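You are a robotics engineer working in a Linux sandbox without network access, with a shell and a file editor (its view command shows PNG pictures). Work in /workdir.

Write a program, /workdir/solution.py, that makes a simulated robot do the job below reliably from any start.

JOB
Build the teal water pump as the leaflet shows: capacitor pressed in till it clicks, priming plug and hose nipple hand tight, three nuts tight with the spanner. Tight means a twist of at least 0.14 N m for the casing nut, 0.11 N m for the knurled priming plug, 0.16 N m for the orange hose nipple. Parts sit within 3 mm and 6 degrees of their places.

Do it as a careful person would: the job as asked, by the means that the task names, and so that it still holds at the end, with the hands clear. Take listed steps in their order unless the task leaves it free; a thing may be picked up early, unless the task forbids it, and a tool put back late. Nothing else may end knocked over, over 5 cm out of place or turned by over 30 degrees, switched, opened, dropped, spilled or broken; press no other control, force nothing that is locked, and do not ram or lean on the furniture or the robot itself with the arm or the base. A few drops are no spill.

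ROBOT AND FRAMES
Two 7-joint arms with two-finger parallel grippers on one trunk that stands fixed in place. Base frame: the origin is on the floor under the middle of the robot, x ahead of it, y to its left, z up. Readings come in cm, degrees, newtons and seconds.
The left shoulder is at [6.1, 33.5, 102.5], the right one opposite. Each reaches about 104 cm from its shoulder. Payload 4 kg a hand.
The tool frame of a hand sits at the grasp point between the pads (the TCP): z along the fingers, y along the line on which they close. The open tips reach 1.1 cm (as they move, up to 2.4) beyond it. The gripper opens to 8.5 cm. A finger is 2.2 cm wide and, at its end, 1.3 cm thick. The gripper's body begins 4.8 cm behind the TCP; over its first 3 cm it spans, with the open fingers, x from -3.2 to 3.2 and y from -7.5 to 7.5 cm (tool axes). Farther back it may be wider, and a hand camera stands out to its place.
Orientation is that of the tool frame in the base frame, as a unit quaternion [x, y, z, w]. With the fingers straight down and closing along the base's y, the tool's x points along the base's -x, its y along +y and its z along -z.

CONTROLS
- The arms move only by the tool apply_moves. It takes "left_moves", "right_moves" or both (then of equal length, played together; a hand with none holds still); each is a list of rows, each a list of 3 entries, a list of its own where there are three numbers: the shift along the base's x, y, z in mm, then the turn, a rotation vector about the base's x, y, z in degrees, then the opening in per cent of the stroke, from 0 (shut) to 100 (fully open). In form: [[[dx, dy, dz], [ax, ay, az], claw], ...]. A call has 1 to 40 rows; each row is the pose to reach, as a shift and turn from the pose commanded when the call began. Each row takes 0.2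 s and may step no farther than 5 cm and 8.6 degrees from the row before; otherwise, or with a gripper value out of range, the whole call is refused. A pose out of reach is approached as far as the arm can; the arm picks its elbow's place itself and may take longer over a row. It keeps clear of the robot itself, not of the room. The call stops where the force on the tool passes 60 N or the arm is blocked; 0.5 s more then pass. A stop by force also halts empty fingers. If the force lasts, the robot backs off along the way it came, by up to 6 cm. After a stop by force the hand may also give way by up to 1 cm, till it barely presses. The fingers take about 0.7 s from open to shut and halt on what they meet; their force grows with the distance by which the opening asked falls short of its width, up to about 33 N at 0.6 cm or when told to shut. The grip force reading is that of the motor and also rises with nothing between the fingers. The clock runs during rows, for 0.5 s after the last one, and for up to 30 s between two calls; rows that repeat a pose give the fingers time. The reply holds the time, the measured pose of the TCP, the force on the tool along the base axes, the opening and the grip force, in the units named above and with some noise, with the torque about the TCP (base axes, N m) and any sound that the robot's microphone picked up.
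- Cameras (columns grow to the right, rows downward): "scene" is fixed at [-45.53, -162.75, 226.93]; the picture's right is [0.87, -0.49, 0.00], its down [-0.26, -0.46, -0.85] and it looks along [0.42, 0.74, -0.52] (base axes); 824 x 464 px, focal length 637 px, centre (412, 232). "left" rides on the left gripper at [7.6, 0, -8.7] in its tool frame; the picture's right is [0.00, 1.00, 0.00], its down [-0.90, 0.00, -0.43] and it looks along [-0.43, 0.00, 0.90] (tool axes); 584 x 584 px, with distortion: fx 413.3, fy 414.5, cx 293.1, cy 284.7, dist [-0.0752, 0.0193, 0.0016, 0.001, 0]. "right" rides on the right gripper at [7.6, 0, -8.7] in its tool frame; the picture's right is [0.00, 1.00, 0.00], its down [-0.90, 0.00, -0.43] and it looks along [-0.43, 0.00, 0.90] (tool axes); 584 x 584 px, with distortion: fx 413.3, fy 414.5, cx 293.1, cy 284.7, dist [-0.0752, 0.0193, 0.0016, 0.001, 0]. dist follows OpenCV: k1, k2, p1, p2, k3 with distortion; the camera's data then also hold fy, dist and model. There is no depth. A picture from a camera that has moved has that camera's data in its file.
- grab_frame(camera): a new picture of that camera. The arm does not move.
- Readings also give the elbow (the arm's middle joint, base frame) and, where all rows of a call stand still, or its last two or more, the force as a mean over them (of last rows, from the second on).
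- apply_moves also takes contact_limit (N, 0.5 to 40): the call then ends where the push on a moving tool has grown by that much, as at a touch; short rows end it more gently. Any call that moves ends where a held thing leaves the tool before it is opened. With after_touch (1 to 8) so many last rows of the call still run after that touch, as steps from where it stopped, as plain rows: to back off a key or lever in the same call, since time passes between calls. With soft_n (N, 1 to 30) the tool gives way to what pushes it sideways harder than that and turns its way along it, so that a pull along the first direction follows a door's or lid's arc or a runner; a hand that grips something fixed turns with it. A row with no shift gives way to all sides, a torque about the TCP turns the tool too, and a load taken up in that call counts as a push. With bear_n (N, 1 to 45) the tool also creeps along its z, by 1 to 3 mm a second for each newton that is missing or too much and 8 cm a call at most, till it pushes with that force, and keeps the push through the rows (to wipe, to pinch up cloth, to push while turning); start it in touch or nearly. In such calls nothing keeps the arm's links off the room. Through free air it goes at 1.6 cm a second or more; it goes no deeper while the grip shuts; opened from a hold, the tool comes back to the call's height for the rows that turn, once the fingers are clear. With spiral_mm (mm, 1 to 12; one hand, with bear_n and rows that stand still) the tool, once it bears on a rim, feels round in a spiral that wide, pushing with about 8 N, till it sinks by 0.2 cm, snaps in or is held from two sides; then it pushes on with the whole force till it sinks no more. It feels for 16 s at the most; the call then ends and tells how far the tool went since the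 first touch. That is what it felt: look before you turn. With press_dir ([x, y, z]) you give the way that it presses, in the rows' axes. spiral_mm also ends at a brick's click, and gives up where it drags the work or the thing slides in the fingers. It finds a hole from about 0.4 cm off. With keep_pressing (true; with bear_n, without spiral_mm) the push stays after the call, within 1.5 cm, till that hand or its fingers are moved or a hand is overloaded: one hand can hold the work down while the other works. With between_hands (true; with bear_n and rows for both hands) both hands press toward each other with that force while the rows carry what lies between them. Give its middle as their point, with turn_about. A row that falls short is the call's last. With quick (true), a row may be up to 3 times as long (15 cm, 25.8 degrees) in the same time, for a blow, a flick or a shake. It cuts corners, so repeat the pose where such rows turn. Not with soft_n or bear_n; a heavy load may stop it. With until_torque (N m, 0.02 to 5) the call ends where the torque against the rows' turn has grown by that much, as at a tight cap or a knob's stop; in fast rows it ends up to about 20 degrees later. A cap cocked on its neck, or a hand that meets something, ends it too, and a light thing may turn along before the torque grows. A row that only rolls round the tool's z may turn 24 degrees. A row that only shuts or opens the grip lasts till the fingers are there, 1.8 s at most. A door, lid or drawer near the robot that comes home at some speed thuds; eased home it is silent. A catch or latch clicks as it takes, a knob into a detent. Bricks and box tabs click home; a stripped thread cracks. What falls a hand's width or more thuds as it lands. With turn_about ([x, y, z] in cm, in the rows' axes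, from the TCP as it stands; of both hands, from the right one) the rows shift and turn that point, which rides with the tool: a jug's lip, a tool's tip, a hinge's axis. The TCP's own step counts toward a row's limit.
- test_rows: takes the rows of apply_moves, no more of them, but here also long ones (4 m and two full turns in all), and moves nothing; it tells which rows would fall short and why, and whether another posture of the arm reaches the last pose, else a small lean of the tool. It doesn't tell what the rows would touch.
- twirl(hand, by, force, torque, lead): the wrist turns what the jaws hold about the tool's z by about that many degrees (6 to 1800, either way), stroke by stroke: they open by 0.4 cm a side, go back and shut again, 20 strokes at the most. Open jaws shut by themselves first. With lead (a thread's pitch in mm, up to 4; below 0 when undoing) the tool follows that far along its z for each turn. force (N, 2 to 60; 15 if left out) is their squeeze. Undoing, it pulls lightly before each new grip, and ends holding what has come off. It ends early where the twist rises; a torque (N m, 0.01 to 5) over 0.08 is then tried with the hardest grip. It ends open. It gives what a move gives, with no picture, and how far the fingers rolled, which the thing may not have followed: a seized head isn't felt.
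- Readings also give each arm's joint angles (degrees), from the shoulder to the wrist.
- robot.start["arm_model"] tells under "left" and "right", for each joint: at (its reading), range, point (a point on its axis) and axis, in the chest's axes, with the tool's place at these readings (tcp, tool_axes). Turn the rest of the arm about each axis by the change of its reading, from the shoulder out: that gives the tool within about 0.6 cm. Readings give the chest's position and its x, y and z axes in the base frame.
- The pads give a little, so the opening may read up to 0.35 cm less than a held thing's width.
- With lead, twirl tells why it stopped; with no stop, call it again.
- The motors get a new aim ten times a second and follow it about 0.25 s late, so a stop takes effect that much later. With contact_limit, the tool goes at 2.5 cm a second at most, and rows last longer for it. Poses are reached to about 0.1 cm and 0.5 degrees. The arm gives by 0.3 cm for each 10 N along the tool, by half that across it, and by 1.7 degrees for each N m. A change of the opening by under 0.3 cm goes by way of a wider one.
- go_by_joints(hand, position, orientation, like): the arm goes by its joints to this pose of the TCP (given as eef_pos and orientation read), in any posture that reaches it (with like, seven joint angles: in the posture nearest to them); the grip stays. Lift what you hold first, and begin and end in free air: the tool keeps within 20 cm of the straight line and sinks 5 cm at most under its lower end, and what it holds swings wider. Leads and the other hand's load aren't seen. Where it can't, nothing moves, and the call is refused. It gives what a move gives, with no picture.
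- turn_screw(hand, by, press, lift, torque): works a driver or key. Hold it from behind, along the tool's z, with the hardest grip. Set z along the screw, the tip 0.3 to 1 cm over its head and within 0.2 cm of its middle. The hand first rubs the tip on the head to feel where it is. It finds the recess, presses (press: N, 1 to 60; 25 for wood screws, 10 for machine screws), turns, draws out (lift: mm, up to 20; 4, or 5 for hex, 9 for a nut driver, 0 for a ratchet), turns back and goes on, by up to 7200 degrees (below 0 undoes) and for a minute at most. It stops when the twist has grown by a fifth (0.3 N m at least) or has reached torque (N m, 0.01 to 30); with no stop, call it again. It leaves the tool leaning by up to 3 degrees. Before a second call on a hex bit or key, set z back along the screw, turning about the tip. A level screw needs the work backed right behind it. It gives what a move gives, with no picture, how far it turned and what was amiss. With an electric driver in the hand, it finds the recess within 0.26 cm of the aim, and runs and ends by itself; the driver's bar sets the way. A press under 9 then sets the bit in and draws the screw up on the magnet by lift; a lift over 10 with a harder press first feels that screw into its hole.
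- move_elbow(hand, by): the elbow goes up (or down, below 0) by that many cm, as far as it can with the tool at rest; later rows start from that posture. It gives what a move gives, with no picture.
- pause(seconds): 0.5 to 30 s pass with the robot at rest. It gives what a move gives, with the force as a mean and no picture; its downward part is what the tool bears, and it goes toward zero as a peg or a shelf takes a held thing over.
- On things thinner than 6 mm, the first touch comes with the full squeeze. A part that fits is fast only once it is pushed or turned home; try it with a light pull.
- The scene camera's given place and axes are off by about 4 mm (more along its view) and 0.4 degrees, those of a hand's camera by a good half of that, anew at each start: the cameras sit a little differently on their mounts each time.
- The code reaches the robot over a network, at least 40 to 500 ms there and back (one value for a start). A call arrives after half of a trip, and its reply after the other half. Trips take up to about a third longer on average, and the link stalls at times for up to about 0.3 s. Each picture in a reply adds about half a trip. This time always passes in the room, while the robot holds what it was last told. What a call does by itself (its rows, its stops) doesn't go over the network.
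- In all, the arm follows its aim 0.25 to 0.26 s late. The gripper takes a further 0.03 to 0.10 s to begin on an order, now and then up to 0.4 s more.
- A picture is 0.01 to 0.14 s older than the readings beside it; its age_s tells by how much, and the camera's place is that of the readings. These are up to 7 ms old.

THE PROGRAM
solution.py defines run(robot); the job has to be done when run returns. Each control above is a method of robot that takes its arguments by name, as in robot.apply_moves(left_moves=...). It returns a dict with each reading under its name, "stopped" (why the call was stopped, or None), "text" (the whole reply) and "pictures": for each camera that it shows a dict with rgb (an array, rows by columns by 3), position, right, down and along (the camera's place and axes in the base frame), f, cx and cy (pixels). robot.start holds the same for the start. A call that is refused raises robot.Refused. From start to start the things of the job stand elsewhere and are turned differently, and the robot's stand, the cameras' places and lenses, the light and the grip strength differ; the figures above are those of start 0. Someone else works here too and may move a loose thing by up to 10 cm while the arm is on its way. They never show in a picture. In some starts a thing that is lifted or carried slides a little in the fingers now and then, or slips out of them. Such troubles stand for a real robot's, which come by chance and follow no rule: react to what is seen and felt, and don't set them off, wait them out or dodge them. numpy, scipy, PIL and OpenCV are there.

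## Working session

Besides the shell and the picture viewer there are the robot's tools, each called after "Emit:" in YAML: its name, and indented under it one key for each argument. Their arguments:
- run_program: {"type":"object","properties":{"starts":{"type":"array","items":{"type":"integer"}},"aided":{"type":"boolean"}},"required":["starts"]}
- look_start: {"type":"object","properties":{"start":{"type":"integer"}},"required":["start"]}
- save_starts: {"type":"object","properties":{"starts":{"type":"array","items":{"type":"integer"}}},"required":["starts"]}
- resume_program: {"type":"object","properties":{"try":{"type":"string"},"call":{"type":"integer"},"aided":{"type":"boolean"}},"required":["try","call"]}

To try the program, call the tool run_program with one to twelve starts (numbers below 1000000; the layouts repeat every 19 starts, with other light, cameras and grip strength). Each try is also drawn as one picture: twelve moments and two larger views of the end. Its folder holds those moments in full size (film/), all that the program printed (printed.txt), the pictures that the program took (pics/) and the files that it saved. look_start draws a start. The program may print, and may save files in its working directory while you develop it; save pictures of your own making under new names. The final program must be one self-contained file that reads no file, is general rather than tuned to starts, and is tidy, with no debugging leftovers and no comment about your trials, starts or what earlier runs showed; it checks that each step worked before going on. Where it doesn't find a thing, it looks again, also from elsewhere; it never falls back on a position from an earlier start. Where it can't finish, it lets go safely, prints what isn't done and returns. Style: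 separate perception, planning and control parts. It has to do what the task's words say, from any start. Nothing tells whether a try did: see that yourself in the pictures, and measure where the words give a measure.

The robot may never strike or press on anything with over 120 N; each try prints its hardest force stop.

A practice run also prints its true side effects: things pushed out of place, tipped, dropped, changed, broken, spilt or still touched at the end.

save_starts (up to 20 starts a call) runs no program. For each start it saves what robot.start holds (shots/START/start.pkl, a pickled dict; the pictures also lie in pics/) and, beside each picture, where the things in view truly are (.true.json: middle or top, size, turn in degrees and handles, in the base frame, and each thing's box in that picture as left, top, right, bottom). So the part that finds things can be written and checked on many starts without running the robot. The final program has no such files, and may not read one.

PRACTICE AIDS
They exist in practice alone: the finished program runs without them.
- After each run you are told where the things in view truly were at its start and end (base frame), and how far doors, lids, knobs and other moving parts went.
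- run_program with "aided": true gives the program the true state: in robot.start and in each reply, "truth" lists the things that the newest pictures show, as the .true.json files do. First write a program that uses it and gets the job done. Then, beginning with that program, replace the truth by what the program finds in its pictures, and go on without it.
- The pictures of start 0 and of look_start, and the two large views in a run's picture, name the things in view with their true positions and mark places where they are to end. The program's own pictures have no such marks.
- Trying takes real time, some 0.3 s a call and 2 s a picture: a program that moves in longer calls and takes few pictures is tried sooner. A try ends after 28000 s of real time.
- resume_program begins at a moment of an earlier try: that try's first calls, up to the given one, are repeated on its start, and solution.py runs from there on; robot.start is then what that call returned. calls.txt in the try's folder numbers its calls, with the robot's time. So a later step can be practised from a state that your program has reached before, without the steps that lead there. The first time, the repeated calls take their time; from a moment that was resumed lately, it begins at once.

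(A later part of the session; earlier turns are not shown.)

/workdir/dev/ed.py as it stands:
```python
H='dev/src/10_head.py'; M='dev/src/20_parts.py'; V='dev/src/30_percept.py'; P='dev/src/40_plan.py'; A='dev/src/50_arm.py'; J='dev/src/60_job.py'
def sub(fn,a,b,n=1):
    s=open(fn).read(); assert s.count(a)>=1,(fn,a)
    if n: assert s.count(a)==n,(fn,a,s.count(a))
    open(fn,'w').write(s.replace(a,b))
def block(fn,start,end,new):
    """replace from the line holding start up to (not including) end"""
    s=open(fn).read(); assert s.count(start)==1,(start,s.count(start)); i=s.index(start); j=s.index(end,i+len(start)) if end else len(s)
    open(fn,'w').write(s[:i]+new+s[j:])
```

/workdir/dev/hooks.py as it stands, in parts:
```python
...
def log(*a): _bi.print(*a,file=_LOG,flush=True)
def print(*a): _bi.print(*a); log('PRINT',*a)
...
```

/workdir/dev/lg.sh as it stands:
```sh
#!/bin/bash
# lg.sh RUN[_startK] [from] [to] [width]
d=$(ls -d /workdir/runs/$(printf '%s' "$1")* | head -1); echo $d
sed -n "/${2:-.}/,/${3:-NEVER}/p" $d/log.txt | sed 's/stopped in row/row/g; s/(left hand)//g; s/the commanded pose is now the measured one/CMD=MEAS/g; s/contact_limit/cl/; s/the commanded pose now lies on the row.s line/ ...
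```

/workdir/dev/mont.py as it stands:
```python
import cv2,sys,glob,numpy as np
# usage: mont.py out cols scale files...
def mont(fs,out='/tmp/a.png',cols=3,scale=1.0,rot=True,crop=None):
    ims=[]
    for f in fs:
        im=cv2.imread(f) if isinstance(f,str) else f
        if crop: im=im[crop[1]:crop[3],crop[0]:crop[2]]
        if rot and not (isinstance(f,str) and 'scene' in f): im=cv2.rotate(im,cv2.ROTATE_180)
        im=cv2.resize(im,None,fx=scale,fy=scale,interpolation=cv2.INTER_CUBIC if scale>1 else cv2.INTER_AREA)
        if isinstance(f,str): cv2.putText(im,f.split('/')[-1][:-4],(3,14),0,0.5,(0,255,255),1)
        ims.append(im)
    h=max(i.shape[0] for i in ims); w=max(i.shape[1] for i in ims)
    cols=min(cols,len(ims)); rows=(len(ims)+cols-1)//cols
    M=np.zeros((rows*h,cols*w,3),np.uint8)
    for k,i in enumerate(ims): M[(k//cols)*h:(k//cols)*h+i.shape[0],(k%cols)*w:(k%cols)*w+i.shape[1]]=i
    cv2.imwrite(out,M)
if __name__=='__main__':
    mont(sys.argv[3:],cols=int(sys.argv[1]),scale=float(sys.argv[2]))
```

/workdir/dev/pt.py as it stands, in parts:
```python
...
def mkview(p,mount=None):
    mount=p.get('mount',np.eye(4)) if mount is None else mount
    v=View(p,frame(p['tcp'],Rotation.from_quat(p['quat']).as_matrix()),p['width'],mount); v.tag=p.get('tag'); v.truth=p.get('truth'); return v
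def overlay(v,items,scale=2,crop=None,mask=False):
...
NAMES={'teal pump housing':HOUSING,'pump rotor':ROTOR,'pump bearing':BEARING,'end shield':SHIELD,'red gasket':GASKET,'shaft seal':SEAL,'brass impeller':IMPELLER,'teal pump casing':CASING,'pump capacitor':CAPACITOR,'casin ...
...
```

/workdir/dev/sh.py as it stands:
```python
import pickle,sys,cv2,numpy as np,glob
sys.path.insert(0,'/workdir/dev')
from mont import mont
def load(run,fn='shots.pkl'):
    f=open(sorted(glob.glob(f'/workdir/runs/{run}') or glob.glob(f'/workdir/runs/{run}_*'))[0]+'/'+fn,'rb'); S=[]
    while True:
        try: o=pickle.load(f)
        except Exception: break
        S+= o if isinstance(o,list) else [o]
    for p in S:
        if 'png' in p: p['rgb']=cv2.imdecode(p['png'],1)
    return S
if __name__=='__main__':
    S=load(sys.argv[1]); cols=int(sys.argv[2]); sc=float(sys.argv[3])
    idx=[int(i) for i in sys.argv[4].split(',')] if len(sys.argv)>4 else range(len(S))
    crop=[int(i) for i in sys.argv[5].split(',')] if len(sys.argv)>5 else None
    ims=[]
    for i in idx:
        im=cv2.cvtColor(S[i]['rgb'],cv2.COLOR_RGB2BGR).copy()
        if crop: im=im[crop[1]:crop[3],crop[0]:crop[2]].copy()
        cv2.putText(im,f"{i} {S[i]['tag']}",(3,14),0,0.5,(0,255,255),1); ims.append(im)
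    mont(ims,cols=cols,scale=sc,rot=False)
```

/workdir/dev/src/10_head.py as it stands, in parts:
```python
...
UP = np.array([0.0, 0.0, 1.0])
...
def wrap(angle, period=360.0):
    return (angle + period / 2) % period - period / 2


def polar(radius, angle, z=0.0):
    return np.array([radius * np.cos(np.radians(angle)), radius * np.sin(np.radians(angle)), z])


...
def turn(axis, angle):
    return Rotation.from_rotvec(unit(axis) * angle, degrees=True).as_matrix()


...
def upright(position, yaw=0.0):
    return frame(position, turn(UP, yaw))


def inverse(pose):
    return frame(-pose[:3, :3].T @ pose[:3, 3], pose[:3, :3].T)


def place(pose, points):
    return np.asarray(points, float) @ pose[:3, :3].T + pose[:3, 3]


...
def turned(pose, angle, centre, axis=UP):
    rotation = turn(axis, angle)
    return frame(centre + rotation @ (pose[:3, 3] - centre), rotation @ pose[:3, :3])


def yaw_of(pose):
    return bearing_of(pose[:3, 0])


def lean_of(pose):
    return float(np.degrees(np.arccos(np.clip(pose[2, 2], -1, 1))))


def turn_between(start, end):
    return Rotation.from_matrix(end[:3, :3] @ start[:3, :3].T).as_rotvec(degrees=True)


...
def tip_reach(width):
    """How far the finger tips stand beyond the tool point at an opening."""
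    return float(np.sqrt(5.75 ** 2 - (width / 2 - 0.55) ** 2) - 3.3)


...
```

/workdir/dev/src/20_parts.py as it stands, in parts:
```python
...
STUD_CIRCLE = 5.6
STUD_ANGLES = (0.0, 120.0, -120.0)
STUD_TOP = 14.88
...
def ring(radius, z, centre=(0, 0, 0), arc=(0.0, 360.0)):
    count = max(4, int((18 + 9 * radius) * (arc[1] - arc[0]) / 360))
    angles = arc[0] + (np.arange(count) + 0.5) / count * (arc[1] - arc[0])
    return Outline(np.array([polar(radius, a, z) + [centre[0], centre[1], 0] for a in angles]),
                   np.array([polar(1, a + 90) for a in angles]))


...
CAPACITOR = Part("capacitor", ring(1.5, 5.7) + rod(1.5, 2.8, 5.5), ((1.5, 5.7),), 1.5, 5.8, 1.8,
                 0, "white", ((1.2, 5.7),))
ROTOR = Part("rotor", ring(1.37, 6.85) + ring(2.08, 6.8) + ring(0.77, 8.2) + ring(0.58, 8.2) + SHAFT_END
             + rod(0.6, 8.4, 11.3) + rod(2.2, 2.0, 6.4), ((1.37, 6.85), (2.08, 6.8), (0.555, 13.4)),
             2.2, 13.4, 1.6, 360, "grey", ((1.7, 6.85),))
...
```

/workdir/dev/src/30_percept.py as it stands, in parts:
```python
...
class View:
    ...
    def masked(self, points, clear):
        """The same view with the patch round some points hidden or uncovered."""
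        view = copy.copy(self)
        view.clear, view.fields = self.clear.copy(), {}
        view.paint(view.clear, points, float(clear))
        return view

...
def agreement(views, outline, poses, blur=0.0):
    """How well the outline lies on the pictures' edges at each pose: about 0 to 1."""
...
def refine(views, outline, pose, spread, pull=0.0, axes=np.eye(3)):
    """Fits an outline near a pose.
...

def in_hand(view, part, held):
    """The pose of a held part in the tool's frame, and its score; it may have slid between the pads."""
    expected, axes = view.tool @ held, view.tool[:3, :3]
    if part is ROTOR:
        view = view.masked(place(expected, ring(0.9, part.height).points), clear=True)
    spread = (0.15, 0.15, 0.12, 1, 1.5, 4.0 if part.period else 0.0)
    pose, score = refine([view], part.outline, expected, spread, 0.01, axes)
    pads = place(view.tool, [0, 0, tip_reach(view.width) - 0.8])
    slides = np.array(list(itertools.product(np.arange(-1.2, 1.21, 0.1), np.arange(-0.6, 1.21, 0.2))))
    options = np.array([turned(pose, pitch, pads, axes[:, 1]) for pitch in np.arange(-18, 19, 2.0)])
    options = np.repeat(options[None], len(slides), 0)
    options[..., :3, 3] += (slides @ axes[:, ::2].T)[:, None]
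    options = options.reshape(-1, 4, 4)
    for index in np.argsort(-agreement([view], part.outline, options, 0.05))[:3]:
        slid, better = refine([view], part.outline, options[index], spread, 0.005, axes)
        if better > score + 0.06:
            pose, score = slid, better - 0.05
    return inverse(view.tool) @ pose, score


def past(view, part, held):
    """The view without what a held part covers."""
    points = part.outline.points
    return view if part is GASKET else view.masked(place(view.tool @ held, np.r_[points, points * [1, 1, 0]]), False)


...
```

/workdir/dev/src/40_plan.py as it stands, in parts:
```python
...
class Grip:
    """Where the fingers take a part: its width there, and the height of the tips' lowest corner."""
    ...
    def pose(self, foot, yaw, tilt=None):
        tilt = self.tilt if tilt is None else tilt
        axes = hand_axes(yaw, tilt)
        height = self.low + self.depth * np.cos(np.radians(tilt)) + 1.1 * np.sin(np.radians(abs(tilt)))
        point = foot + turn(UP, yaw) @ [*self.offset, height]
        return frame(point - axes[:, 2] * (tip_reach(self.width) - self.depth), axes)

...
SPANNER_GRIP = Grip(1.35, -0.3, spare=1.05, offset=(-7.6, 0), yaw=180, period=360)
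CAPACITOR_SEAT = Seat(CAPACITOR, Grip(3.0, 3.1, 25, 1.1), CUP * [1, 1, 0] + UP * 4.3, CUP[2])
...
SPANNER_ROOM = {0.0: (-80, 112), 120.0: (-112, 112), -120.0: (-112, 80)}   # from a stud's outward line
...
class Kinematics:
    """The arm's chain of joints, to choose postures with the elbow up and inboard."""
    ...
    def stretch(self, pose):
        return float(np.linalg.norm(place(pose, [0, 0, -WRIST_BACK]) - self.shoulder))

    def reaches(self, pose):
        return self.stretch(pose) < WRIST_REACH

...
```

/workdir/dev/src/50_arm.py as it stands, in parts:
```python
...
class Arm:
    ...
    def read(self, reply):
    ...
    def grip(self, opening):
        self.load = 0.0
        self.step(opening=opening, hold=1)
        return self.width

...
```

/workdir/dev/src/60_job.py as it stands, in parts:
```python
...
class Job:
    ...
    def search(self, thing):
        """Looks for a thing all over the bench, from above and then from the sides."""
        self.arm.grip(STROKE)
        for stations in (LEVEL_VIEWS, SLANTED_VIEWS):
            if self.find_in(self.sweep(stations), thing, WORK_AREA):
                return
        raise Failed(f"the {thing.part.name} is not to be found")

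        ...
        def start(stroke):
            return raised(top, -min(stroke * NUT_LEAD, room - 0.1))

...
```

```bash
cd /workdir; grep -o "'left_mean force': [^]]*]\|'left_wrist_torque': [^]]*]" runs/026_start0/printed.txt | paste - -; dev/lg.sh 025_start1 "STEP 10 " "STEP 11 " 200 | head -50
```

```text
'left_mean force': [-0.05, -0.04, -0.15]	'left_wrist_torque': [-0.03, 0.04, -0.02]
'left_mean force': [-0.17, 0.0, -0.09]	'left_wrist_torque': [0.02, 0.03, 0.01]
'left_mean force': [0.11, -0.01, -0.12]	'left_wrist_torque': [0.02, 0.0, -0.01]
'left_mean force': [0.13, -0.26, -0.06]	'left_wrist_torque': [0.02, 0.0, -0.02]
'left_mean force': [-0.05, 0.22, -0.21]	'left_wrist_torque': [-0.03, 0.02, 0.03]
'left_mean force': [0.03, 0.01, 0.04]	'left_wrist_torque': [0.01, -0.06, 0.02]
'left_mean force': [-0.01, 0.05, -0.01]	'left_wrist_torque': [-0.02, 0.0, -0.02]
/workdir/runs/025_start1
STEP 10 running down nut 2 call 477 t1129.5 real 1270 cpu 101
    fetch choose_grasp (np.float64(-3.575919398859895), 0.0)
#478 apply [1] [0.2,-0.5,27.6] r0.0 c22  t1130.8 -> [73.37,30.25,96.83] y-75.6 l0.1 F[0.3,-0.5,0.1] T[-0.04,0.0,-0.03] w1.97 g0.0 e26 
#479 go_by   t1137.0 -> [62.89,10.51,96.89] y-3.7 l0.2 F[-0.5,-0.1,-0.1] T[-0.02,-0.01,-0.01] w1.97 g0.0 e21 
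#480 apply [6] [0.0,0.0,-150.8] r0.0 c22  t1139.2 -> [62.89,10.58,81.75] y-3.7 l0.2 F[-0.4,0.5,-0.3] T[-0.01,0.02,0.0] w1.97 g0.0 e19 
#481 apply [2] [0.0,0.0,0.0] r0.0 c27  t1140.6 -> [62.87,10.58,81.75] y-3.7 l0.2 F[0.0,0.3,-0.5] T[0.02,0.02,0.01] w2.34 g0.1 e19 
#483 picture 84 T rotor [70.7,35.9,83.7] y-142.0 t0; impeller [70.7,35.9,89.5] y-139.0 t0; casing [70.5,34.7,89.7] y-153.0 t1; capacitor [67.3,42.7,81.3] y-126.0 t0; lead [62.4,-13.2,74.2] yNone tNone
    spot detect nut (62.20,10.58,75.21) y-2.7 l0.0 s0.78 | (61.58,9.67,75.21) y-26.8 l0.0 s0.11
#484 apply [6] [-0.3,0.1,-27.0] r0.8 c27 {'cl': 6} t1145.2 -> [62.82,10.56,79.08] y-2.7 l0.3 F[0.3,-0.4,-0.9] T[-0.02,-0.03,0.05] w2.34 g0.1 e18 
#485 apply [6] [0.0,0.0,-13.5] r0.0 c27 {'cl': 5} t1147.5 -> [62.84,10.55,77.66] y-2.7 l0.2 F[0.0,0.6,0.4] T[0.02,-0.01,-0.02] w2.34 g0.1 e18 
#486 apply [4] [0.0,0.0,0.0] r0.0 c27  t1149.3 -> [62.86,10.55,77.7] y-2.7 l0.3 F[0.6,-0.2,0.2] T[-0.01,0.03,0.01] w2.34 g0.0 e18 
#487 apply [2] [0.0,0.0,0.0] r0.0 c0  t1151.1 -> [62.86,10.56,77.7] y-2.7 l0.3 F[-0.3,0.6,0.1] T[-0.01,-0.02,0.01] w1.28 g34.7 e18 
#488 apply [3] [0.0,0.0,30.0] r0.0 c0  t1152.7 -> [62.82,10.61,80.81] y-2.7 l0.3 F[0.6,0.0,0.5] T[0.0,0.01,0.02] w1.28 g35.0 e19 
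#490 picture 85 T nut [62.1,10.6,78.5] y-93.0 t0
    check_hold in_hand nut (62.13,10.62,78.33) y-2.2 l0.6 change p[-0.04  0.02  0.05] r[-0.3 -0.5  0.5] s0.58
#491 apply [6] [-0.2,0.3,161.3] r0.3 c0  t1157.5 -> [62.75,10.64,96.93] y-2.7 l0.3 F[0.7,0.4,-0.2] T[0.0,0.0,-0.03] w1.28 g34.9 e20 
#492 go_by   t1162.1 -> [73.79,39.39,97.19] y87.4 l15.0 F[0.8,-0.6,-0.2] T[-0.01,-0.01,0.01] w1.28 g35.0 e29 
#494 picture 86 T nut [73.2,30.9,87.9] y134.0 t0; nut [73.8,39.2,94.8] y-2.0 t15
    sight_pump refine (70.79,35.84,74.01) y-63.3 l0.0 d[-0.07 -0.13  0.  ] dy-0.9 s0.36
#495 apply [3] [0.9,18.2,-15.0] r15.0 c0  t1166.2 -> [73.82,41.13,95.79] y87.6 l0.2 F[0.9,-0.7,0.4] T[0.08,0.02,0.01] w1.28 g34.8 e36 
#496 apply [1] [0.0,0.0,-24.0] r0.0 c0  t1167.5 -> [73.84,41.2,93.26] y87.7 l0.2 F[-0.5,0.1,-2.0] T[0.01,-0.02,-0.01] w1.28 g35.7 e35 
#498 picture 87 T gasket [70.7,36.0,86.5] y-150.0 t0; nut [73.8,40.4,91.0] y-2.0 t0
    check_hold in_hand nut (73.85,40.49,90.89) y89.1 l0.2 change p[-0.02 -0.03  0.02] r[0.2 0.2 0.8] s0.63
    sight_stud refine (73.82,40.55,88.89) y0.0 l0.0 d[-0.05  0.03  0.  ] dy0.0 s0.51
#499 apply [5] [-0.8,0.4,-18.2] r0.0 c0  t1172.1 -> [73.78,41.25,91.48] y87.7 l0.2 F[0.0,0.1,-0.7] T[-0.01,0.0,0.01] w1.28 g34.9 e35 
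#500 apply [4] [0.2,0.1,0.2] r0.0 c0  t1173.9 -> [73.78,41.27,91.48] y87.7 l0.2 F[0.3,0.1,-0.8] T[0.0,-0.03,0.02] w1.28 g34.3 e35 
#501 apply [22] [-0.0,-0.0,-11.0] r0.0 c0 {'cl': 3} t1176.9 -> [73.82,41.31,91.16] y87.7 l0.1 F[0.5,0.8,0.8] T[0.01,-0.01,-0.01] w1.28 g35.0 e35 row 10 : the force on the tool changed by as much as wa
    foot_height 14.73
PRINT running down nut 2: it doesn't go over the stud
#502 apply [3] [0.0,0.0,40.0] r0.0 c0  t1178.6 -> [73.83,41.24,95.14] y87.7 l0.2 F[0.2,0.0,-0.1] T[0.03,0.02,0.0] w1.28 g35.3 e36 
#503 apply [1] [-6.0,-1.1,17.3] r0.2 c0  t1179.9 -> [73.17,41.16,96.89] y87.7 l0.2 F[0.2,-0.3,0.1] T[-0.02,0.0,-0.02] w1.28 g34.9 e36 
#504 go_by   t1181.7 -> [73.75,39.25,97.21] y86.5 l15.2 F[1.6,0.1,-0.6] T[0.0,0.04,-0.01] w1.28 g34.4 e29 
#506 picture 88 T shield [71.2,35.1,86.1] y-154.0 t0; casing [70.5,34.6,89.7] y-153.0 t1; nut [73.2,30.9,87.9] y138.0 t0; nut [73.7,39.1,94.8] y-4.0 t15
    sight_pump refine (70.79,35.85,74.01) y-63.4 l0.0 d[0.01 0.01 0.  ] dy-0.1 s0.34
#507 apply [3] [1.3,20.0,-15.0] r15.0 c0  t1185.9 -> [73.87,41.3,95.79] y86.7 l0.0 F[-0.5,-0.5,0.0] T[-0.01,-0.01,0.02] w1.28 g35.3 e36 
#508 apply [1] [0.0,0.0,-24.0] r0.0 c0  t1187.3 -> [73.87,41.24,93.28] y86.7 l0.2 F[-0.2,-0.6,-0.7] T[0.0,-0.01,0.02] w1.28 g34.6 e35 
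#510 picture 89 T nut [73.8,40.5,91.0] y-3.0 t0
    check_hold in_hand nut (73.87,40.55,90.87) y87.9 l0.3 change p[ 0.01 -0.   -0.01] r[ 0.2  0.1 -0.1] s0.65
    sight_stud refine (73.83,40.54,88.89) y0.0 l0.0 d[-0.05  0.02  0.  ] dy0.0 s0.61
#511 apply [5] [-0.6,0.2,-18.0] r0.0 c0  t1191.9 -> [73.83,41.26,91.49] y86.7 l0.2 F[0.8,-0.3,-0.6] T[-0.01,0.0,-0.02] w1.28 g34.4 e35 
#512 apply [22] [-0.0,-0.0,-11.0] r0.0 c0 {'cl': 3} t1195.4 -> [73.83,41.34,90.93] y86.7 l0.1 F[0.3,1.8,-0.4] T[0.01,0.05,0.08] w1.28 g35.1 e35 row 12 : the force on the tool changed by as much as was
    foot_height 14.50
    foot_height 14.50
#513 apply [8] [5.5,-3.3,-0.5] r60.0 c11 {'until_torque': 0.06} t1198.5 -> [74.44,40.93,90.93] y26.8 l0.2 F[3.1,2.0,-0.7] T[0.03,-0.09,-0.01] w1.28 g18.2 e36 
#514 apply [5] [-5.5,3.3,0.0] r60.0 c11 {'quick': True} t1201.2 -> [73.81,41.16,90.82] y86.7 l0.2 F[0.4,-2.7,0.0] T[-0.06,0.03,0.04] w1.28 g18.4 e32 
#515 apply [8] [5.5,-3.3,-0.2] r60.0 c11 {'until_torque': 0.06} t1203.9 -> [74.29,40.84,90.82] y26.5 l0.2 F[-2.7,-3.0,1.4] T[-0.08,0.03,0.03] w1.28 g18.0 e33 
#516 apply [5] [-5.5,3.3,0.0] r60.0 c11 {'quick': True} t1206.7 -> [73.81,41.23,90.99] y86.7 l0.3 F[-1.2,0.5,1.0] T[0.01,-0.01,-0.02] w1.28 g18.1 e32 
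#517 apply [32] [0.0,0.0,-0.8] r0.0 c11 {'quick': True} t1218.2 -> [73.85,41.31,90.71] y86.8 l0.3 F[-2.3,1.7,0.1] T[0.08,0.01,-0.04] w1.3 g18.1 e32 
#518 apply [32] [0.0,0.0,-0.8] r0.0 c11 {'quick': True} t1229.9 -> [73.81,41.19,90.7] y86.7 l0.2 F[-0.4,0.0,0.3] T[0.03,0.03,0.08] w1.29 g17.6 e32 
```

```bash
cd /workdir; cat > /tmp/t.py <<'EOF'
exec(open('dev/pt.py').read())
import pickle
st=pickle.load(open('shots/0/start.pkl','rb'))
kin=Kinematics(st['arm_model']['left'],np.array(st['chest position']))
for x in (69.4,69.9,70.4,70.9):
  for y,yaw in ((36.5,-64),(34,-64),(39,-64),(36.5,-58),(36.5,-70)):
    pump=upright((x,y,74),yaw); out=[]
    for a in STUD_ANGLES:
        outward=yaw+a; centre=place(pump,polar(STUD_CIRCLE,a,STUD_TOP+1.0)); low,high=SPANNER_ROOM[a]
        ok=[h for h in outward+np.arange(high,low-1,-2.0) if kin.reaches(SPANNER_GRIP.pose(centre,h+180)) and abs(yaw_of(SPANNER_GRIP.pose(centre,h+180)))<106]
        runs=[[ok[0]]]
        for h in ok[1:]:
            if runs[-1][-1]-h>2.5: runs.append([])
            runs[-1].append(h)
        out.append(' '.join(f"[{r[0]:.0f},{r[-1]:.0f}]={r[0]-r[-1]:.0f}" for r in runs))
        mid=wrap(outward,180); side=1 if abs(wrap(outward))<90 else -1
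        g=Grip(1.3,0.1,offset=(side*0.6,0))
        out[-1]+=' n%.1f/%.1f'%tuple(max(kin.stretch(g.pose(place(pump,polar(STUD_CIRCLE,a,h)),mid+d)) for d in (-30,0,30)) for h in (13.6,19.5))
    print(x,y,yaw,' | '.join(out))
EOF
python3 /tmp/t.py
```

```text
69.4 36.5 -64 [-76,-144]=68 n68.8/70.7 | [168,82]=86 n69.9/71.7 | [-104,-284]=180 n60.3/62.3
69.4 34 -64 [-76,-144]=68 n69.0/70.8 | [168,78]=90 n69.7/71.5 | [-104,-284]=180 n60.2/62.2
69.4 39 -64 [-76,-144]=68 n68.8/70.6 | [168,86]=82 n70.3/72.1 | [-104,-284]=180 n60.5/62.5
69.4 36.5 -58 [-76,-138]=62 n69.4/71.2 | [174,78]=96 n69.5/71.3 | [-98,-284]=186 n60.2/62.3
69.4 36.5 -70 [-76,-150]=74 n68.3/70.1 | [162,84]=78 n70.4/72.2 | [-110,-284]=174 n60.4/62.5
69.9 36.5 -64 [-76,-144]=68 n69.3/71.1 | [168,86]=82 n70.4/72.2 | [-104,-284]=180 n60.7/62.8
69.9 34 -64 [-76,-144]=68 n69.5/71.3 | [168,82]=86 n70.2/72.0 | [-104,-284]=180 n60.6/62.7
69.9 39 -64 [-76,-144]=68 n69.3/71.1 | [168,90]=78 n70.7/72.5 | [-104,-284]=180 n60.9/63.0
69.9 36.5 -58 [-76,-138]=62 n69.8/71.6 | [174,82]=92 n70.0/71.7 | [-98,-284]=186 n60.7/62.7
69.9 36.5 -70 [-76,-150]=74 n68.8/70.6 | [162,88]=74 n70.8/72.6 | [-110,-284]=174 n60.9/62.9
70.4 36.5 -64 [-76,-144]=68 n69.8/71.6 | [168,90]=78 n70.9/72.7 | [-104,-284]=180 n61.2/63.3
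70.4 34 -64 [-80,-144]=64 n69.9/71.7 | [168,86]=82 n70.7/72.4 | [-104,-284]=180 n61.1/63.2
70.4 39 -64 [-76,-144]=68 n69.8/71.6 | [168,94]=74 n71.2/73.0 | [-104,-284]=180 n61.4/63.5
70.4 36.5 -58 [-80,-138]=58 n70.3/72.1 | [174,86]=88 n70.4/72.2 | [-98,-284]=186 n61.1/63.2
70.4 36.5 -70 [-76,-150]=74 n69.3/71.1 | [162,92]=70 n71.3/73.1 | [-110,-284]=174 n61.4/63.4
70.9 36.5 -64 [-80,-144]=64 n70.3/72.1 | [168,94]=74 n71.4/73.1 | [-104,-284]=180 n61.7/63.7
70.9 34 -64 [-84,-144]=60 n70.4/72.2 | [168,90]=78 n71.1/72.9 | [-104,-284]=180 n61.6/63.6
70.9 39 -64 [-78,-144]=66 n70.2/72.0 | [168,98]=70 n71.7/73.5 | [-104,-284]=180 n61.9/63.9
70.9 36.5 -58 [-84,-138]=54 n70.8/72.6 | [174,90]=84 n70.9/72.7 | [-98,-284]=186 n61.6/63.7
70.9 36.5 -70 [-76,-150]=74 n69.7/71.5 | [162,96]=66 n71.8/73.6 | [-110,-284]=174 n61.8/63.9
```

```bash
cd /workdir; ls runs/022_start0; grep -n "twirl\|go_by" runs/022_start0/log.txt | cut -c1-520; tail -25 runs/022_start0/log.txt | cut -c1-250
```

```text
calls.txt
ck_nipple.pkl
ck_plug.pkl
film
film.png
log.txt
pics
printed.txt
shots.pkl
solution.py
4:#412 go_by   t694.6 R7 -> [68.5,19.86,97.03] y0.1 l0.2 F[0.3,-1.5,0.5] T[0.01,0.02,0.02] w1.97 g0.1 q3,4=10,42 e25 
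22:#425 go_by   t712.4 R23 -> [63.18,31.18,98.96] y-48.0 l15.0 F[0.4,0.4,-0.7] T[-0.01,0.02,0.0] w2.16 g32.9 q3,4=10,82 e31 
43:#438 twirl  {'by': 720,'force': 15,'torque': 0.16,'lead': 1.25} t782.9 R188 -> [70.0,31.11,94.5] y-48.3 l0.7 F[-0.4,0.0,-0.2] T[0.02,0.04,-0.03] w3.25 g0.1 q3,4=-2,46 e33 fingers rolled: 720.0 | strokes: 6
48:#441 twirl  {'by': 720,'force': 15,'torque': 0.16,'lead': 1.25} t822.9 R292 -> [69.99,31.16,94.45] y14.8 l0.8 F[-0.1,1.1,0.5] T[0.02,0.03,0.01] w3.18 g0.1 q3,4=8,46 e31 fingers rolled: 339.0 | strokes: 5 | stopped: the twist at the wrist rose to the torque asked for
53:#444 twirl  {'by': 720,'force': 15,'torque': 0.16,'lead': 1.25} t835.3 R323 -> [70.0,31.16,94.45] y11.5 l0.9 F[0.4,-0.4,1.0] T[0.02,0.01,0.03] w3.18 g0.1 q3,4=7,46 e31 fingers rolled: 2.0 | strokes: 2 | stopped: the twist at the wrist rose to the torque asked for
58:#447 twirl  {'by': 720,'force': 15,'torque': 0.16,'lead': 1.25} t847.7 R353 -> [70.01,31.16,94.45] y6.8 l0.9 F[0.0,0.1,0.9] T[-0.01,0.02,0.0] w3.18 g0.1 q3,4=6,46 e31 fingers rolled: 2.0 | strokes: 2 | stopped: the twist at the wrist rose to the torque asked for
63:#450 twirl  {'by': 720,'force': 15,'torque': 0.16,'lead': 1.25} t859.8 R382 -> [70.03,31.17,94.44] y3.0 l0.8 F[0.1,-0.3,-0.1] T[0.0,-0.02,-0.01] w3.23 g0.0 q3,4=5,46 e31 fingers rolled: 1.0 | strokes: 2 | stopped: the twist at the wrist rose to the torque asked for
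68:#453 twirl  {'by': 720,'force': 15,'torque': 0.16,'lead': 1.25} t871.5 R412 -> [70.03,31.17,94.45] y0.9 l0.7 F[-0.5,-0.4,-0.4] T[0.02,0.01,0.03] w3.23 g0.1 q3,4=5,46 e31 fingers rolled: 1.0 | strokes: 2 | stopped: the twist at the wrist rose to the torque asked for
78:#460 go_by   t877.4 R418 -> [68.47,13.42,96.99] y-0.0 l0.3 F[0.3,0.5,-0.7] T[0.02,-0.01,-0.02] w3.73 g0.0 q3,4=8,35 e22 
96:#473 go_by   t895.8 R437 -> [64.76,36.42,98.98] y-48.9 l14.9 F[0.0,0.2,0.0] T[0.04,-0.02,-0.02] w3.31 g32.4 q3,4=8,79 e33 
117:#486 twirl  {'by': 720,'force': 15,'torque': 0.22,'lead': 1.25} t971.6 R592 -> [71.78,36.62,95.92] y-49.0 l0.8 F[0.6,0.8,-0.3] T[-0.01,0.01,0.01] w4.9 g0.0 q3,4=-2,35 e36 fingers rolled: 720.0 | strokes: 6
122:#489 twirl  {'by': 720,'force': 15,'torque': 0.22,'lead': 1.25} t1014.4 R680 -> [71.81,36.56,95.81] y18.6 l1.3 F[0.3,0.2,0.0] T[0.02,-0.01,0.01] w4.96 g0.2 q3,4=7,36 e34 fingers rolled: 329.0 | strokes: 5 | stopped: the twist at the wrist rose to the torque asked for
127:#492 twirl  {'by': 720,'force': 15,'torque': 0.22,'lead': 1.25} t1027.3 R706 -> [71.8,36.57,95.84] y15.3 l1.1 F[0.5,-0.6,0.1] T[-0.02,0.02,0.04] w4.84 g0.0 q3,4=7,35 e35 fingers rolled: 2.0 | strokes: 2 | stopped: the twist at the wrist rose to the torque asked for
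132:#495 twirl  {'by': 720,'force': 15,'torque': 0.22,'lead': 1.25} t1040.5 R737 -> [71.8,36.59,95.89] y13.4 l1.1 F[-0.4,0.7,-0.1] T[0.06,0.03,0.0] w4.84 g0.1 q3,4=6,35 e35 fingers rolled: 2.0 | strokes: 2 | stopped: the twist at the wrist rose to the torque asked for
137:#498 twirl  {'by': 720,'force': 15,'torque': 0.22,'lead': 1.25} t1053.5 R768 -> [71.83,36.59,95.91] y11.4 l1.2 F[-0.3,0.1,0.7] T[-0.02,0.02,0.01] w4.84 g0.1 q3,4=6,35 e35 fingers rolled: 1.0 | strokes: 2 | stopped: the twist at the wrist rose to the torque asked for
142:#501 twirl  {'by': 720,'force': 15,'torque': 0.22,'lead': 1.25} t1066.4 R798 -> [71.82,36.59,95.94] y8.1 l1.1 F[-1.1,0.3,-0.1] T[-0.02,0.0,-0.04] w4.84 g0.1 q3,4=5,34 e35 fingers rolled: 2.0 | strokes: 2 | stopped: the twist at the wrist rose to the torque asked for
['fingers rolled: 2.0', 'strokes: 2', 'stopped: the twist at the wrist rose to the torque asked for'] the twist at the wrist rose to the torque asked for
#493 pause  {'seconds': 0.5} t1028.4 R707 -> [71.81,36.57,95.84] y15.3 l1.1 F[-0.4,-0.5,0.7] T[0.01,0.03,0.0] w4.84 g0.1 q3,4=7,35 e35 
#494 picture 19
   T housing [70.8, 37.6, 81.4] y-138.0 t0; casing [71.9, 35.2, 89.7] y-138.0 t0; nut [73.5, 41.8, 87.9] y-4.0 t0; nut [62.1, 10.8, 75.5] y-82.0 t0; plug [70.0, 31.2, 91.9] y-136.0 t0; nipple [71.8, 36.5, 94.3] y-136.0 t0
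#495 twirl  {'by': 720,'force': 15,'torque': 0.22,'lead': 1.25} t1040.5 R737 -> [71.8,36.59,95.89] y13.4 l1.1 F[-0.4,0.7,-0.1] T[0.06,0.03,0.0] w4.84 g0.1 q3,4=6,35 e35 fingers rolled: 2.0 | strokes: 2 | stopped: the twist at the wrist rose to the to
['fingers rolled: 2.0', 'strokes: 2', 'stopped: the twist at the wrist rose to the torque asked for'] the twist at the wrist rose to the torque asked for
#496 pause  {'seconds': 0.5} t1041.6 R738 -> [71.8,36.58,95.88] y13.4 l1.1 F[-0.1,-0.1,0.0] T[-0.06,0.0,0.03] w4.84 g0.0 q3,4=6,35 e35 
#497 picture 20
   T housing [70.8, 37.6, 81.4] y-138.0 t0; casing [71.9, 35.3, 89.7] y-139.0 t0; nut [60.9, 19.8, 75.5] y-82.0 t0; nut [73.5, 41.8, 87.9] y-4.0 t0; nut [62.1, 10.8, 75.5] y-82.0 t0; plug [69.9, 31.2, 91.9] y-136.0 t0; nipple [71.7, 36.5, 94.3] y-136
#498 twirl  {'by': 720,'force': 15,'torque': 0.22,'lead': 1.25} t1053.5 R768 -> [71.83,36.59,95.91] y11.4 l1.2 F[-0.3,0.1,0.7] T[-0.02,0.02,0.01] w4.84 g0.1 q3,4=6,35 e35 fingers rolled: 1.0 | strokes: 2 | stopped: the twist at the wrist rose to the 
['fingers rolled: 1.0', 'strokes: 2', 'stopped: the twist at the wrist rose to the torque asked for'] the twist at the wrist rose to the torque asked for
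#499 pause  {'seconds': 0.5} t1054.5 R769 -> [71.82,36.59,95.91] y11.4 l1.2 F[0.7,0.3,-0.8] T[0.01,0.0,0.05] w4.84 g0.1 q3,4=6,35 e35 
#500 picture 21
   T housing [70.8, 37.6, 81.4] y-138.0 t0; casing [71.8, 35.3, 89.7] y-139.0 t0; nut [60.9, 19.8, 75.5] y-82.0 t0; nut [73.5, 41.8, 87.9] y-4.0 t0; nut [62.1, 10.8, 75.5] y-82.0 t0; plug [69.9, 31.2, 91.9] y-137.0 t0; nipple [71.7, 36.5, 94.3] y-136
#501 twirl  {'by': 720,'force': 15,'torque': 0.22,'lead': 1.25} t1066.4 R798 -> [71.82,36.59,95.94] y8.1 l1.1 F[-1.1,0.3,-0.1] T[-0.02,0.0,-0.04] w4.84 g0.1 q3,4=5,34 e35 fingers rolled: 2.0 | strokes: 2 | stopped: the twist at the wrist rose to the 
['fingers rolled: 2.0', 'strokes: 2', 'stopped: the twist at the wrist rose to the torque asked for'] the twist at the wrist rose to the torque asked for
#502 pause  {'seconds': 0.5} t1067.5 R799 -> [71.82,36.59,95.94] y8.1 l1.1 F[1.0,-0.6,-0.1] T[0.01,0.03,-0.01] w4.84 g0.1 q3,4=5,34 e35 
#503 picture 22
   T housing [70.8, 37.6, 81.4] y-141.0 t0; casing [71.8, 35.3, 89.7] y-142.0 t0; nut [60.9, 19.8, 75.5] y-82.0 t0; nut [73.7, 41.7, 87.9] y-7.0 t0; nut [62.1, 10.8, 75.5] y-82.0 t0; plug [69.6, 31.3, 91.9] y-139.0 t0; nipple [71.7, 36.5, 94.3] y-139
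#504 apply [3] [0.0,0.0,0.0] r0.0 c56  t1068.7 R801 -> [71.82,36.59,95.94] y8.1 l1.1 F[0.9,-0.1,0.3] T[-0.01,0.0,-0.01] w4.84 g0.1 q3,4=5,34 e35 
#505 apply [2] [0.0,0.0,40.0] r0.0 c56  t1069.9 R802 -> [71.74,36.63,99.9] y8.1 l1.1 F[-0.7,-0.7,0.6] T[0.0,-0.04,0.0] w4.84 g0.1 q3,4=5,26 e35 
#506 pause  {'seconds': 0.5} t1070.9 R802 -> [71.73,36.62,99.91] y8.1 l1.1 F[-0.7,0.1,-0.3] T[0.04,0.01,-0.01] w4.84 g0.1 q3,4=5,26 e35 
#507 picture 23
   T housing [70.8, 37.6, 81.4] y-141.0 t0; casing [71.8, 35.3, 89.7] y-142.0 t0; nut [60.9, 19.8, 75.5] y-82.0 t0; nut [73.7, 41.7, 87.9] y-7.0 t0; nut [62.1, 10.8, 75.5] y-82.0 t0; plug [69.6, 31.3, 91.9] y-139.0 t0; nipple [71.7, 36.5, 94.3] y-139
real 804 calls 507
```

```bash
cd /workdir; grep -B8 "shaft_yaw -1\|shaft_yaw -\?[0-9]" runs/025_start12/log.txt | grep "picture\|shaft_yaw" | cut -c1-200; for r in runs/02[45]_*; do echo $r $(grep -B9 "  shaft_yaw -\?[0-9]" $r/log.txt | grep -o "picture [0-9]*\|shaft_yaw -\?[0-9.]*$" | tr '\n' ' '); done
```

```text
#257 picture 43 T bearing [73.8,30.2,85.7] y-87.0 t0; seal [73.8,30.2,88.1] y-86.0 t0
#260 picture 44 
#263 picture 45 
    shaft_yaw refine (73.76,30.31,77.02) y-177.4 l0.0 d[0.   0.03 0.  ] dy3.0 s0.53
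    shaft_yaw -177.0
#282 picture 48 
#285 picture 49 
    shaft_yaw refine (73.75,30.22,77.02) y-5.0 l0.0 d[-0.01 -0.06  0.  ] dy13.5 s0.87
    shaft_yaw -4.5
runs/024_start0 picture 33 picture 34 picture 35 shaft_yaw 11.2
runs/024_start1
runs/024_start2
runs/024_start3 picture 33 picture 34 picture 35 shaft_yaw -1.6
runs/024_start4 picture 34 picture 35 picture 36 shaft_yaw 16.1
runs/024_start7 picture 35 picture 36 picture 37 shaft_yaw -4.6 picture 65 picture 66 picture 67 shaft_yaw -3.4 picture 95 picture 96 picture 97 shaft_yaw -4.3 picture 125 picture 126 picture 127 shaft_yaw -4.5
runs/025_start1 picture 62 picture 63 picture 64 shaft_yaw 14.3
runs/025_start10 picture 49 picture 50 picture 51 shaft_yaw 8.1
runs/025_start11
runs/025_start12 picture 43 picture 44 picture 45 shaft_yaw -177.0 picture 48 picture 49 shaft_yaw -4.5
runs/025_start13
runs/025_start2 picture 39 picture 40 picture 41 shaft_yaw 5.7
runs/025_start5 picture 39 picture 40 picture 41 shaft_yaw -0.4
runs/025_start6
runs/025_start8
runs/025_start9 picture 41 picture 42 picture 43 shaft_yaw 0.2
```

```bash
cd /workdir; cat > /tmp/ed1.py <<'EOF'
exec(open('dev/ed.py').read())
block(V,'def in_hand(','def past(','''def in_hand(view, part, held):
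    """The pose of a held part in the tool's frame, and its score; it may have slid between the pads."""
    expected, axes = view.tool @ held, view.tool[:3, :3]
    if part is ROTOR:
        view = view.masked(place(expected, ring(0.9, part.height).points), clear=True)
    spread = (0.15, 0.15, 0.12, 1, 1.5, 4.0 if part.period else 0.0)
    pose, score = refine([view], part.outline, expected, spread, 0.01, axes)
    pads = place(view.tool, [0, 0, tip_reach(view.width) - 0.8])
    slides = np.array(list(itertools.product(np.arange(-0.3, 0.31, 0.1), np.arange(-0.6, 3.01, 0.1))))
    pitches = np.arange(-16, 17, 2.0)
    options = np.repeat([[turned(expected, pitch, pads, axes[:, 1]) for pitch in pitches]], len(slides), 0)
    options[..., :3, 3] += (slides @ np.array([axes[:, 0], -UP]))[:, None]
    options, doubts = options.reshape(-1, 4, 4), np.tile(0.006 * np.abs(pitches), len(slides))
    for index in np.argsort(doubts - agreement([view], part.outline, options, 0.05))[:3]:
        slid, better = refine([view], part.outline, options[index], spread, 0.01, axes)
        if better - doubts[index] > score + 0.1:
            pose, score = slid, better - doubts[index] - 0.1
    return inverse(view.tool) @ pose, score


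''')
EOF
python3 /tmp/ed1.py
cat > /tmp/t.py <<'EOF'
exec(open('dev/pt.py').read())
import re,sys
PARTS={p.name:p for p in NAMES.values()}
for run in sys.argv[1:]:
    S=load(run); L=open(f'runs/{run}/log.txt').read().split('\n'); k=None; held=None; fresh=False; n=0
    for l in L:
        m=re.match(r'#\d+ picture (\d+)',l)
        if m: k=int(m[1])
        if 'choose_grasp' in l: fresh=True
        m=re.search(r'in_hand (.*) \((.*)\) y(\S+) l(\S+) change p\[(.*?)\] r\[(.*?)\] s(\S+)',l)
        if not m: continue
        part=PARTS[m[1]]; v=mkview(S[k]); pos=np.array(eval(m[2])); dp=np.array(m[5].split(),float); dr=np.array(m[6].split(),float)
        if fresh: held=inverse(v.tool)@upright(pos-turn(UP,float(m[3]))@dp,float(m[3])-dr[2]); fresh=False; n=0
        n+=1
        if n>3: continue
        vv=v.masked(place(v.tool@held, ring(0.9, part.height).points), clear=True) if part is ROTOR else v
        p0,s0=refine([vv],part.outline,v.tool@held,(0.15,0.15,0.12,1,1.5,4.0 if part.period else 0),0.01,v.tool[:3,:3])
        h,s=in_hand(v,part,held); c=inverse(held)@h
        big=np.abs(c[:3,3]).max()>0.15 or np.abs(turn_between(np.eye(4),c)[:2]).max()>2.5 or s!=s0
        if big: print(run,k,part.name,'tight %.2f final %.2f'%(s0,s),np.round(c[:3,3],2),np.round(turn_between(np.eye(4),c),1),[ (t['centre'],t.get('tilt')) for t in v.truth if NAMES.get(t['name']) is part][-1:],np.round((v.tool@h)[:3,3],2),flush=True)
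EOF
(python3 /tmp/t.py 025_start1 025_start2 025_start5 025_start6 025_start8 > /tmp/o1 2>&1 &  python3 /tmp/t.py 025_start9 025_start10 025_start11 025_start12 025_start13 > /tmp/o2 2>&1; wait); cat /tmp/o1 /tmp/o2
```

```text
025_start2 11 capacitor tight 0.47 final 0.61 [-0.17 -0.02 -0.08] [0.4 1.4 0.2] [([67.7, 3.5, 81.6], 0)] [67.62  3.55 78.72]
025_start2 12 capacitor tight 0.26 final 0.55 [ 0.01 -0.03 -1.67] [ 0.5 -0.7  0.2] [([59.8, 29.9, 92.7], 2)] [60.02 29.88 89.81]
025_start2 13 capacitor tight 0.20 final 0.53 [-0.06 -0.1  -1.77] [-0.3  0.  -0.1] [([66.3, 30.0, 92.8], 2)] [66.19 29.88 89.76]
025_start6 12 capacitor tight 0.46 final 0.60 [-0.49 -0.06 -0.33] [0.1 4.2 0. ] [([59.4, 30.2, 94.2], 0)] [58.96 30.11 91.11]
025_start6 13 capacitor tight 0.50 final 0.60 [-0.23 -0.12 -0.23] [-0.5  2.4 -0.2] [([66.3, 30.4, 93.1], 6)] [66.32 30.18 90.03]
025_start8 12 capacitor tight 0.46 final 0.63 [-0.08 -0.09 -0.14] [-0.3 -0.1 -0.1] [([59.5, 30.2, 94.4], 1)] [59.46 30.15 91.39]
025_start10 48 shaft seal tight 0.48 final 0.48 [-0.21 -0.02  0.14] [0.2 1.2 0. ] [([73.7, 30.2, 92.4], 3)] [73.62 30.26 91.57]
025_start13 12 capacitor tight 0.76 final 0.76 [ 0.05 -0.2  -0.1 ] [-1.1 -0.7 -0.5] [([59.7, 30.2, 94.3], 1)] [59.71 29.97 91.33]
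025_start13 13 capacitor tight 0.80 final 0.80 [ 0.03 -0.19 -0.08] [-0.9 -0.5 -0.4] [([66.2, 30.4, 93.0], 1)] [66.23 30.23 90.06]
```

```bash
cd /workdir; cat > /tmp/t2.py <<'EOF'
exec(open('dev/pt.py').read())
ims=[]
for run,k in (('025_start6',11),('025_start6',12),('025_start8',12),('025_start2',11),('025_start13',12),('025_start1',11)):
    v=mkview(load(run)[k]); held=inverse(CAPACITOR_SEAT.grip.pose(np.zeros(3),0))
    h,s=in_hand(v,CAPACITOR,held); print(run,k,s,np.round((inverse(held)@h)[:3,3],2))
    ims.append(overlay(v,[(CAPACITOR.outline,v.tool@held)],2,520))
mont(ims,cols=3,scale=0.9,rot=False)
EOF
python3 /tmp/t2.py
```

```text
025_start6 11 0.6912329120844852 [ 0.02 -0.   -0.08]
025_start6 12 0.6127130589707955 [-0.35 -0.1  -0.28]
025_start8 12 0.6258879662227931 [-0.04 -0.06 -0.15]
025_start2 11 0.5752287405237387 [-0.4   0.   -0.19]
025_start13 12 0.7471586246950184 [ 0.1  -0.19 -0.14]
025_start1 11 0.716892920785417 [ 0.01  0.03 -0.1 ]
```

View /tmp/a.png

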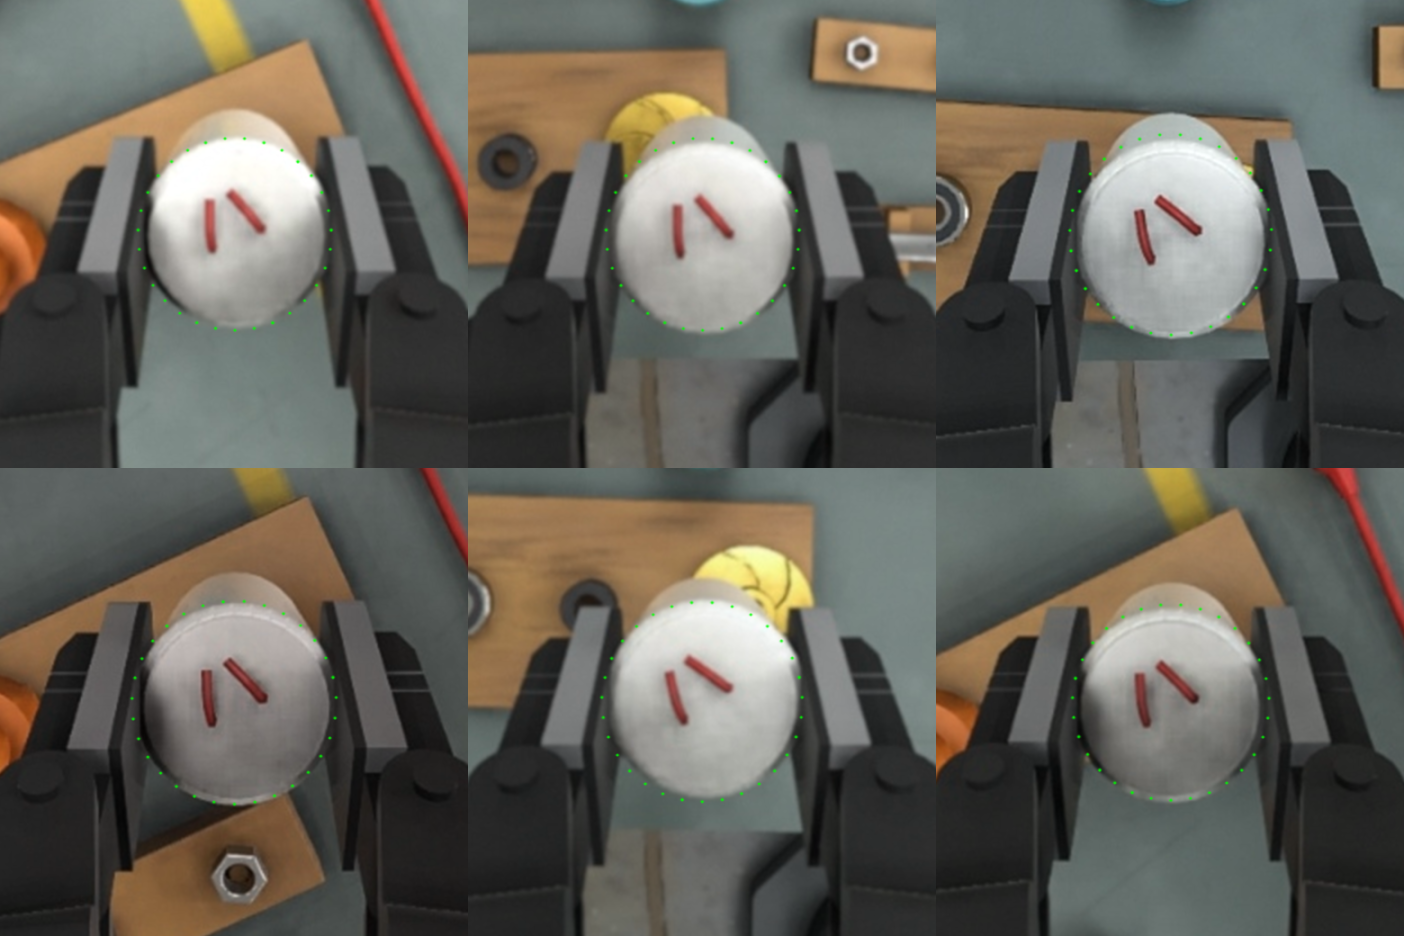

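```bash
cd /workdir; cat > /tmp/t2.py <<'EOF'
exec(open('dev/pt.py').read())
import re
vs=[]
for run in ('025_start6','025_start8','025_start2','025_start13','025_start1','025_start5','025_start9','025_start10','025_start12','025_start11'):
    S=load(run); L=open(f'runs/{run}/log.txt').read()
    m=re.search(r'picture (\d+)[^\n]*\n +check_hold in_hand capacitor',L); k=int(m[1]); v=mkview(S[k])
    tilt=180-lean_of(v.tool); held=inverse(CAPACITOR_SEAT.grip.pose(np.zeros(3),0,tilt))
    out=[]
    for z,arc in ((5.7,(0,360)),(0.05,(-50,50))):
        best=max(((refine([v],ring(r,z,arc=arc),v.tool@held,(0.25,0.25,0,0,0,0),0.0,v.tool[:3,:3]@held[:3,:3]),r) for r in np.arange(1.3,1.56,0.02)),key=lambda b:b[0][1])
        out.append(f"r{best[1]:.2f} s{best[0][1]:.2f} {np.round((inverse(v.tool@held)@best[0][0])[:2,3],2)}")
    print(run,k,round(tilt),out,[t for t in v.truth if 'capac' in t['name']][0].get('size'))
EOF
python3 /tmp/t2.py
```

```text
025_start6 11 25 ['r1.44 s0.67 [ 0.08 -0.03]', 'r1.50 s0.92 [ 0.   -0.01]'] [3.0, 3.0, 5.8]
025_start8 11 25 ['r1.48 s0.67 [ 0.01 -0.03]', 'r1.54 s0.88 [-0.06 -0.02]'] [3.0, 3.0, 5.8]
025_start2 11 25 ['r1.48 s0.68 [-0.03 -0.04]', 'r1.52 s0.88 [-0.06 -0.04]'] [3.0, 3.0, 5.8]
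025_start13 11 25 ['r1.48 s0.66 [ 0.05 -0.06]', 'r1.48 s0.88 [ 0.06 -0.04]'] [3.0, 3.0, 5.8]
025_start1 11 25 ['r1.48 s0.71 [-0.05  0.  ]', 'r1.52 s0.92 [-0.08  0.01]'] [3.0, 3.0, 5.8]
025_start5 11 25 ['r1.42 s0.68 [ 0.12 -0.01]', 'r1.50 s0.88 [ 0.06 -0.01]'] [3.0, 3.0, 5.8]
025_start9 11 25 ['r1.50 s0.76 [-0.03 -0.05]', 'r1.46 s0.85 [ 0.03 -0.02]'] [3.0, 3.0, 5.8]
025_start10 11 25 ['r1.48 s0.68 [-0.02 -0.01]', 'r1.46 s0.86 [ 0.01 -0.02]'] [3.0, 3.0, 5.8]
025_start12 11 25 ['r1.48 s0.62 [0.04 0.03]', 'r1.54 s0.90 [-0.  0.]'] [3.0, 3.0, 5.8]
025_start11 11 25 ['r1.50 s0.66 [-0.03  0.02]', 'r1.48 s0.90 [-0.02 -0.  ]'] [3.0, 3.0, 5.8]
```

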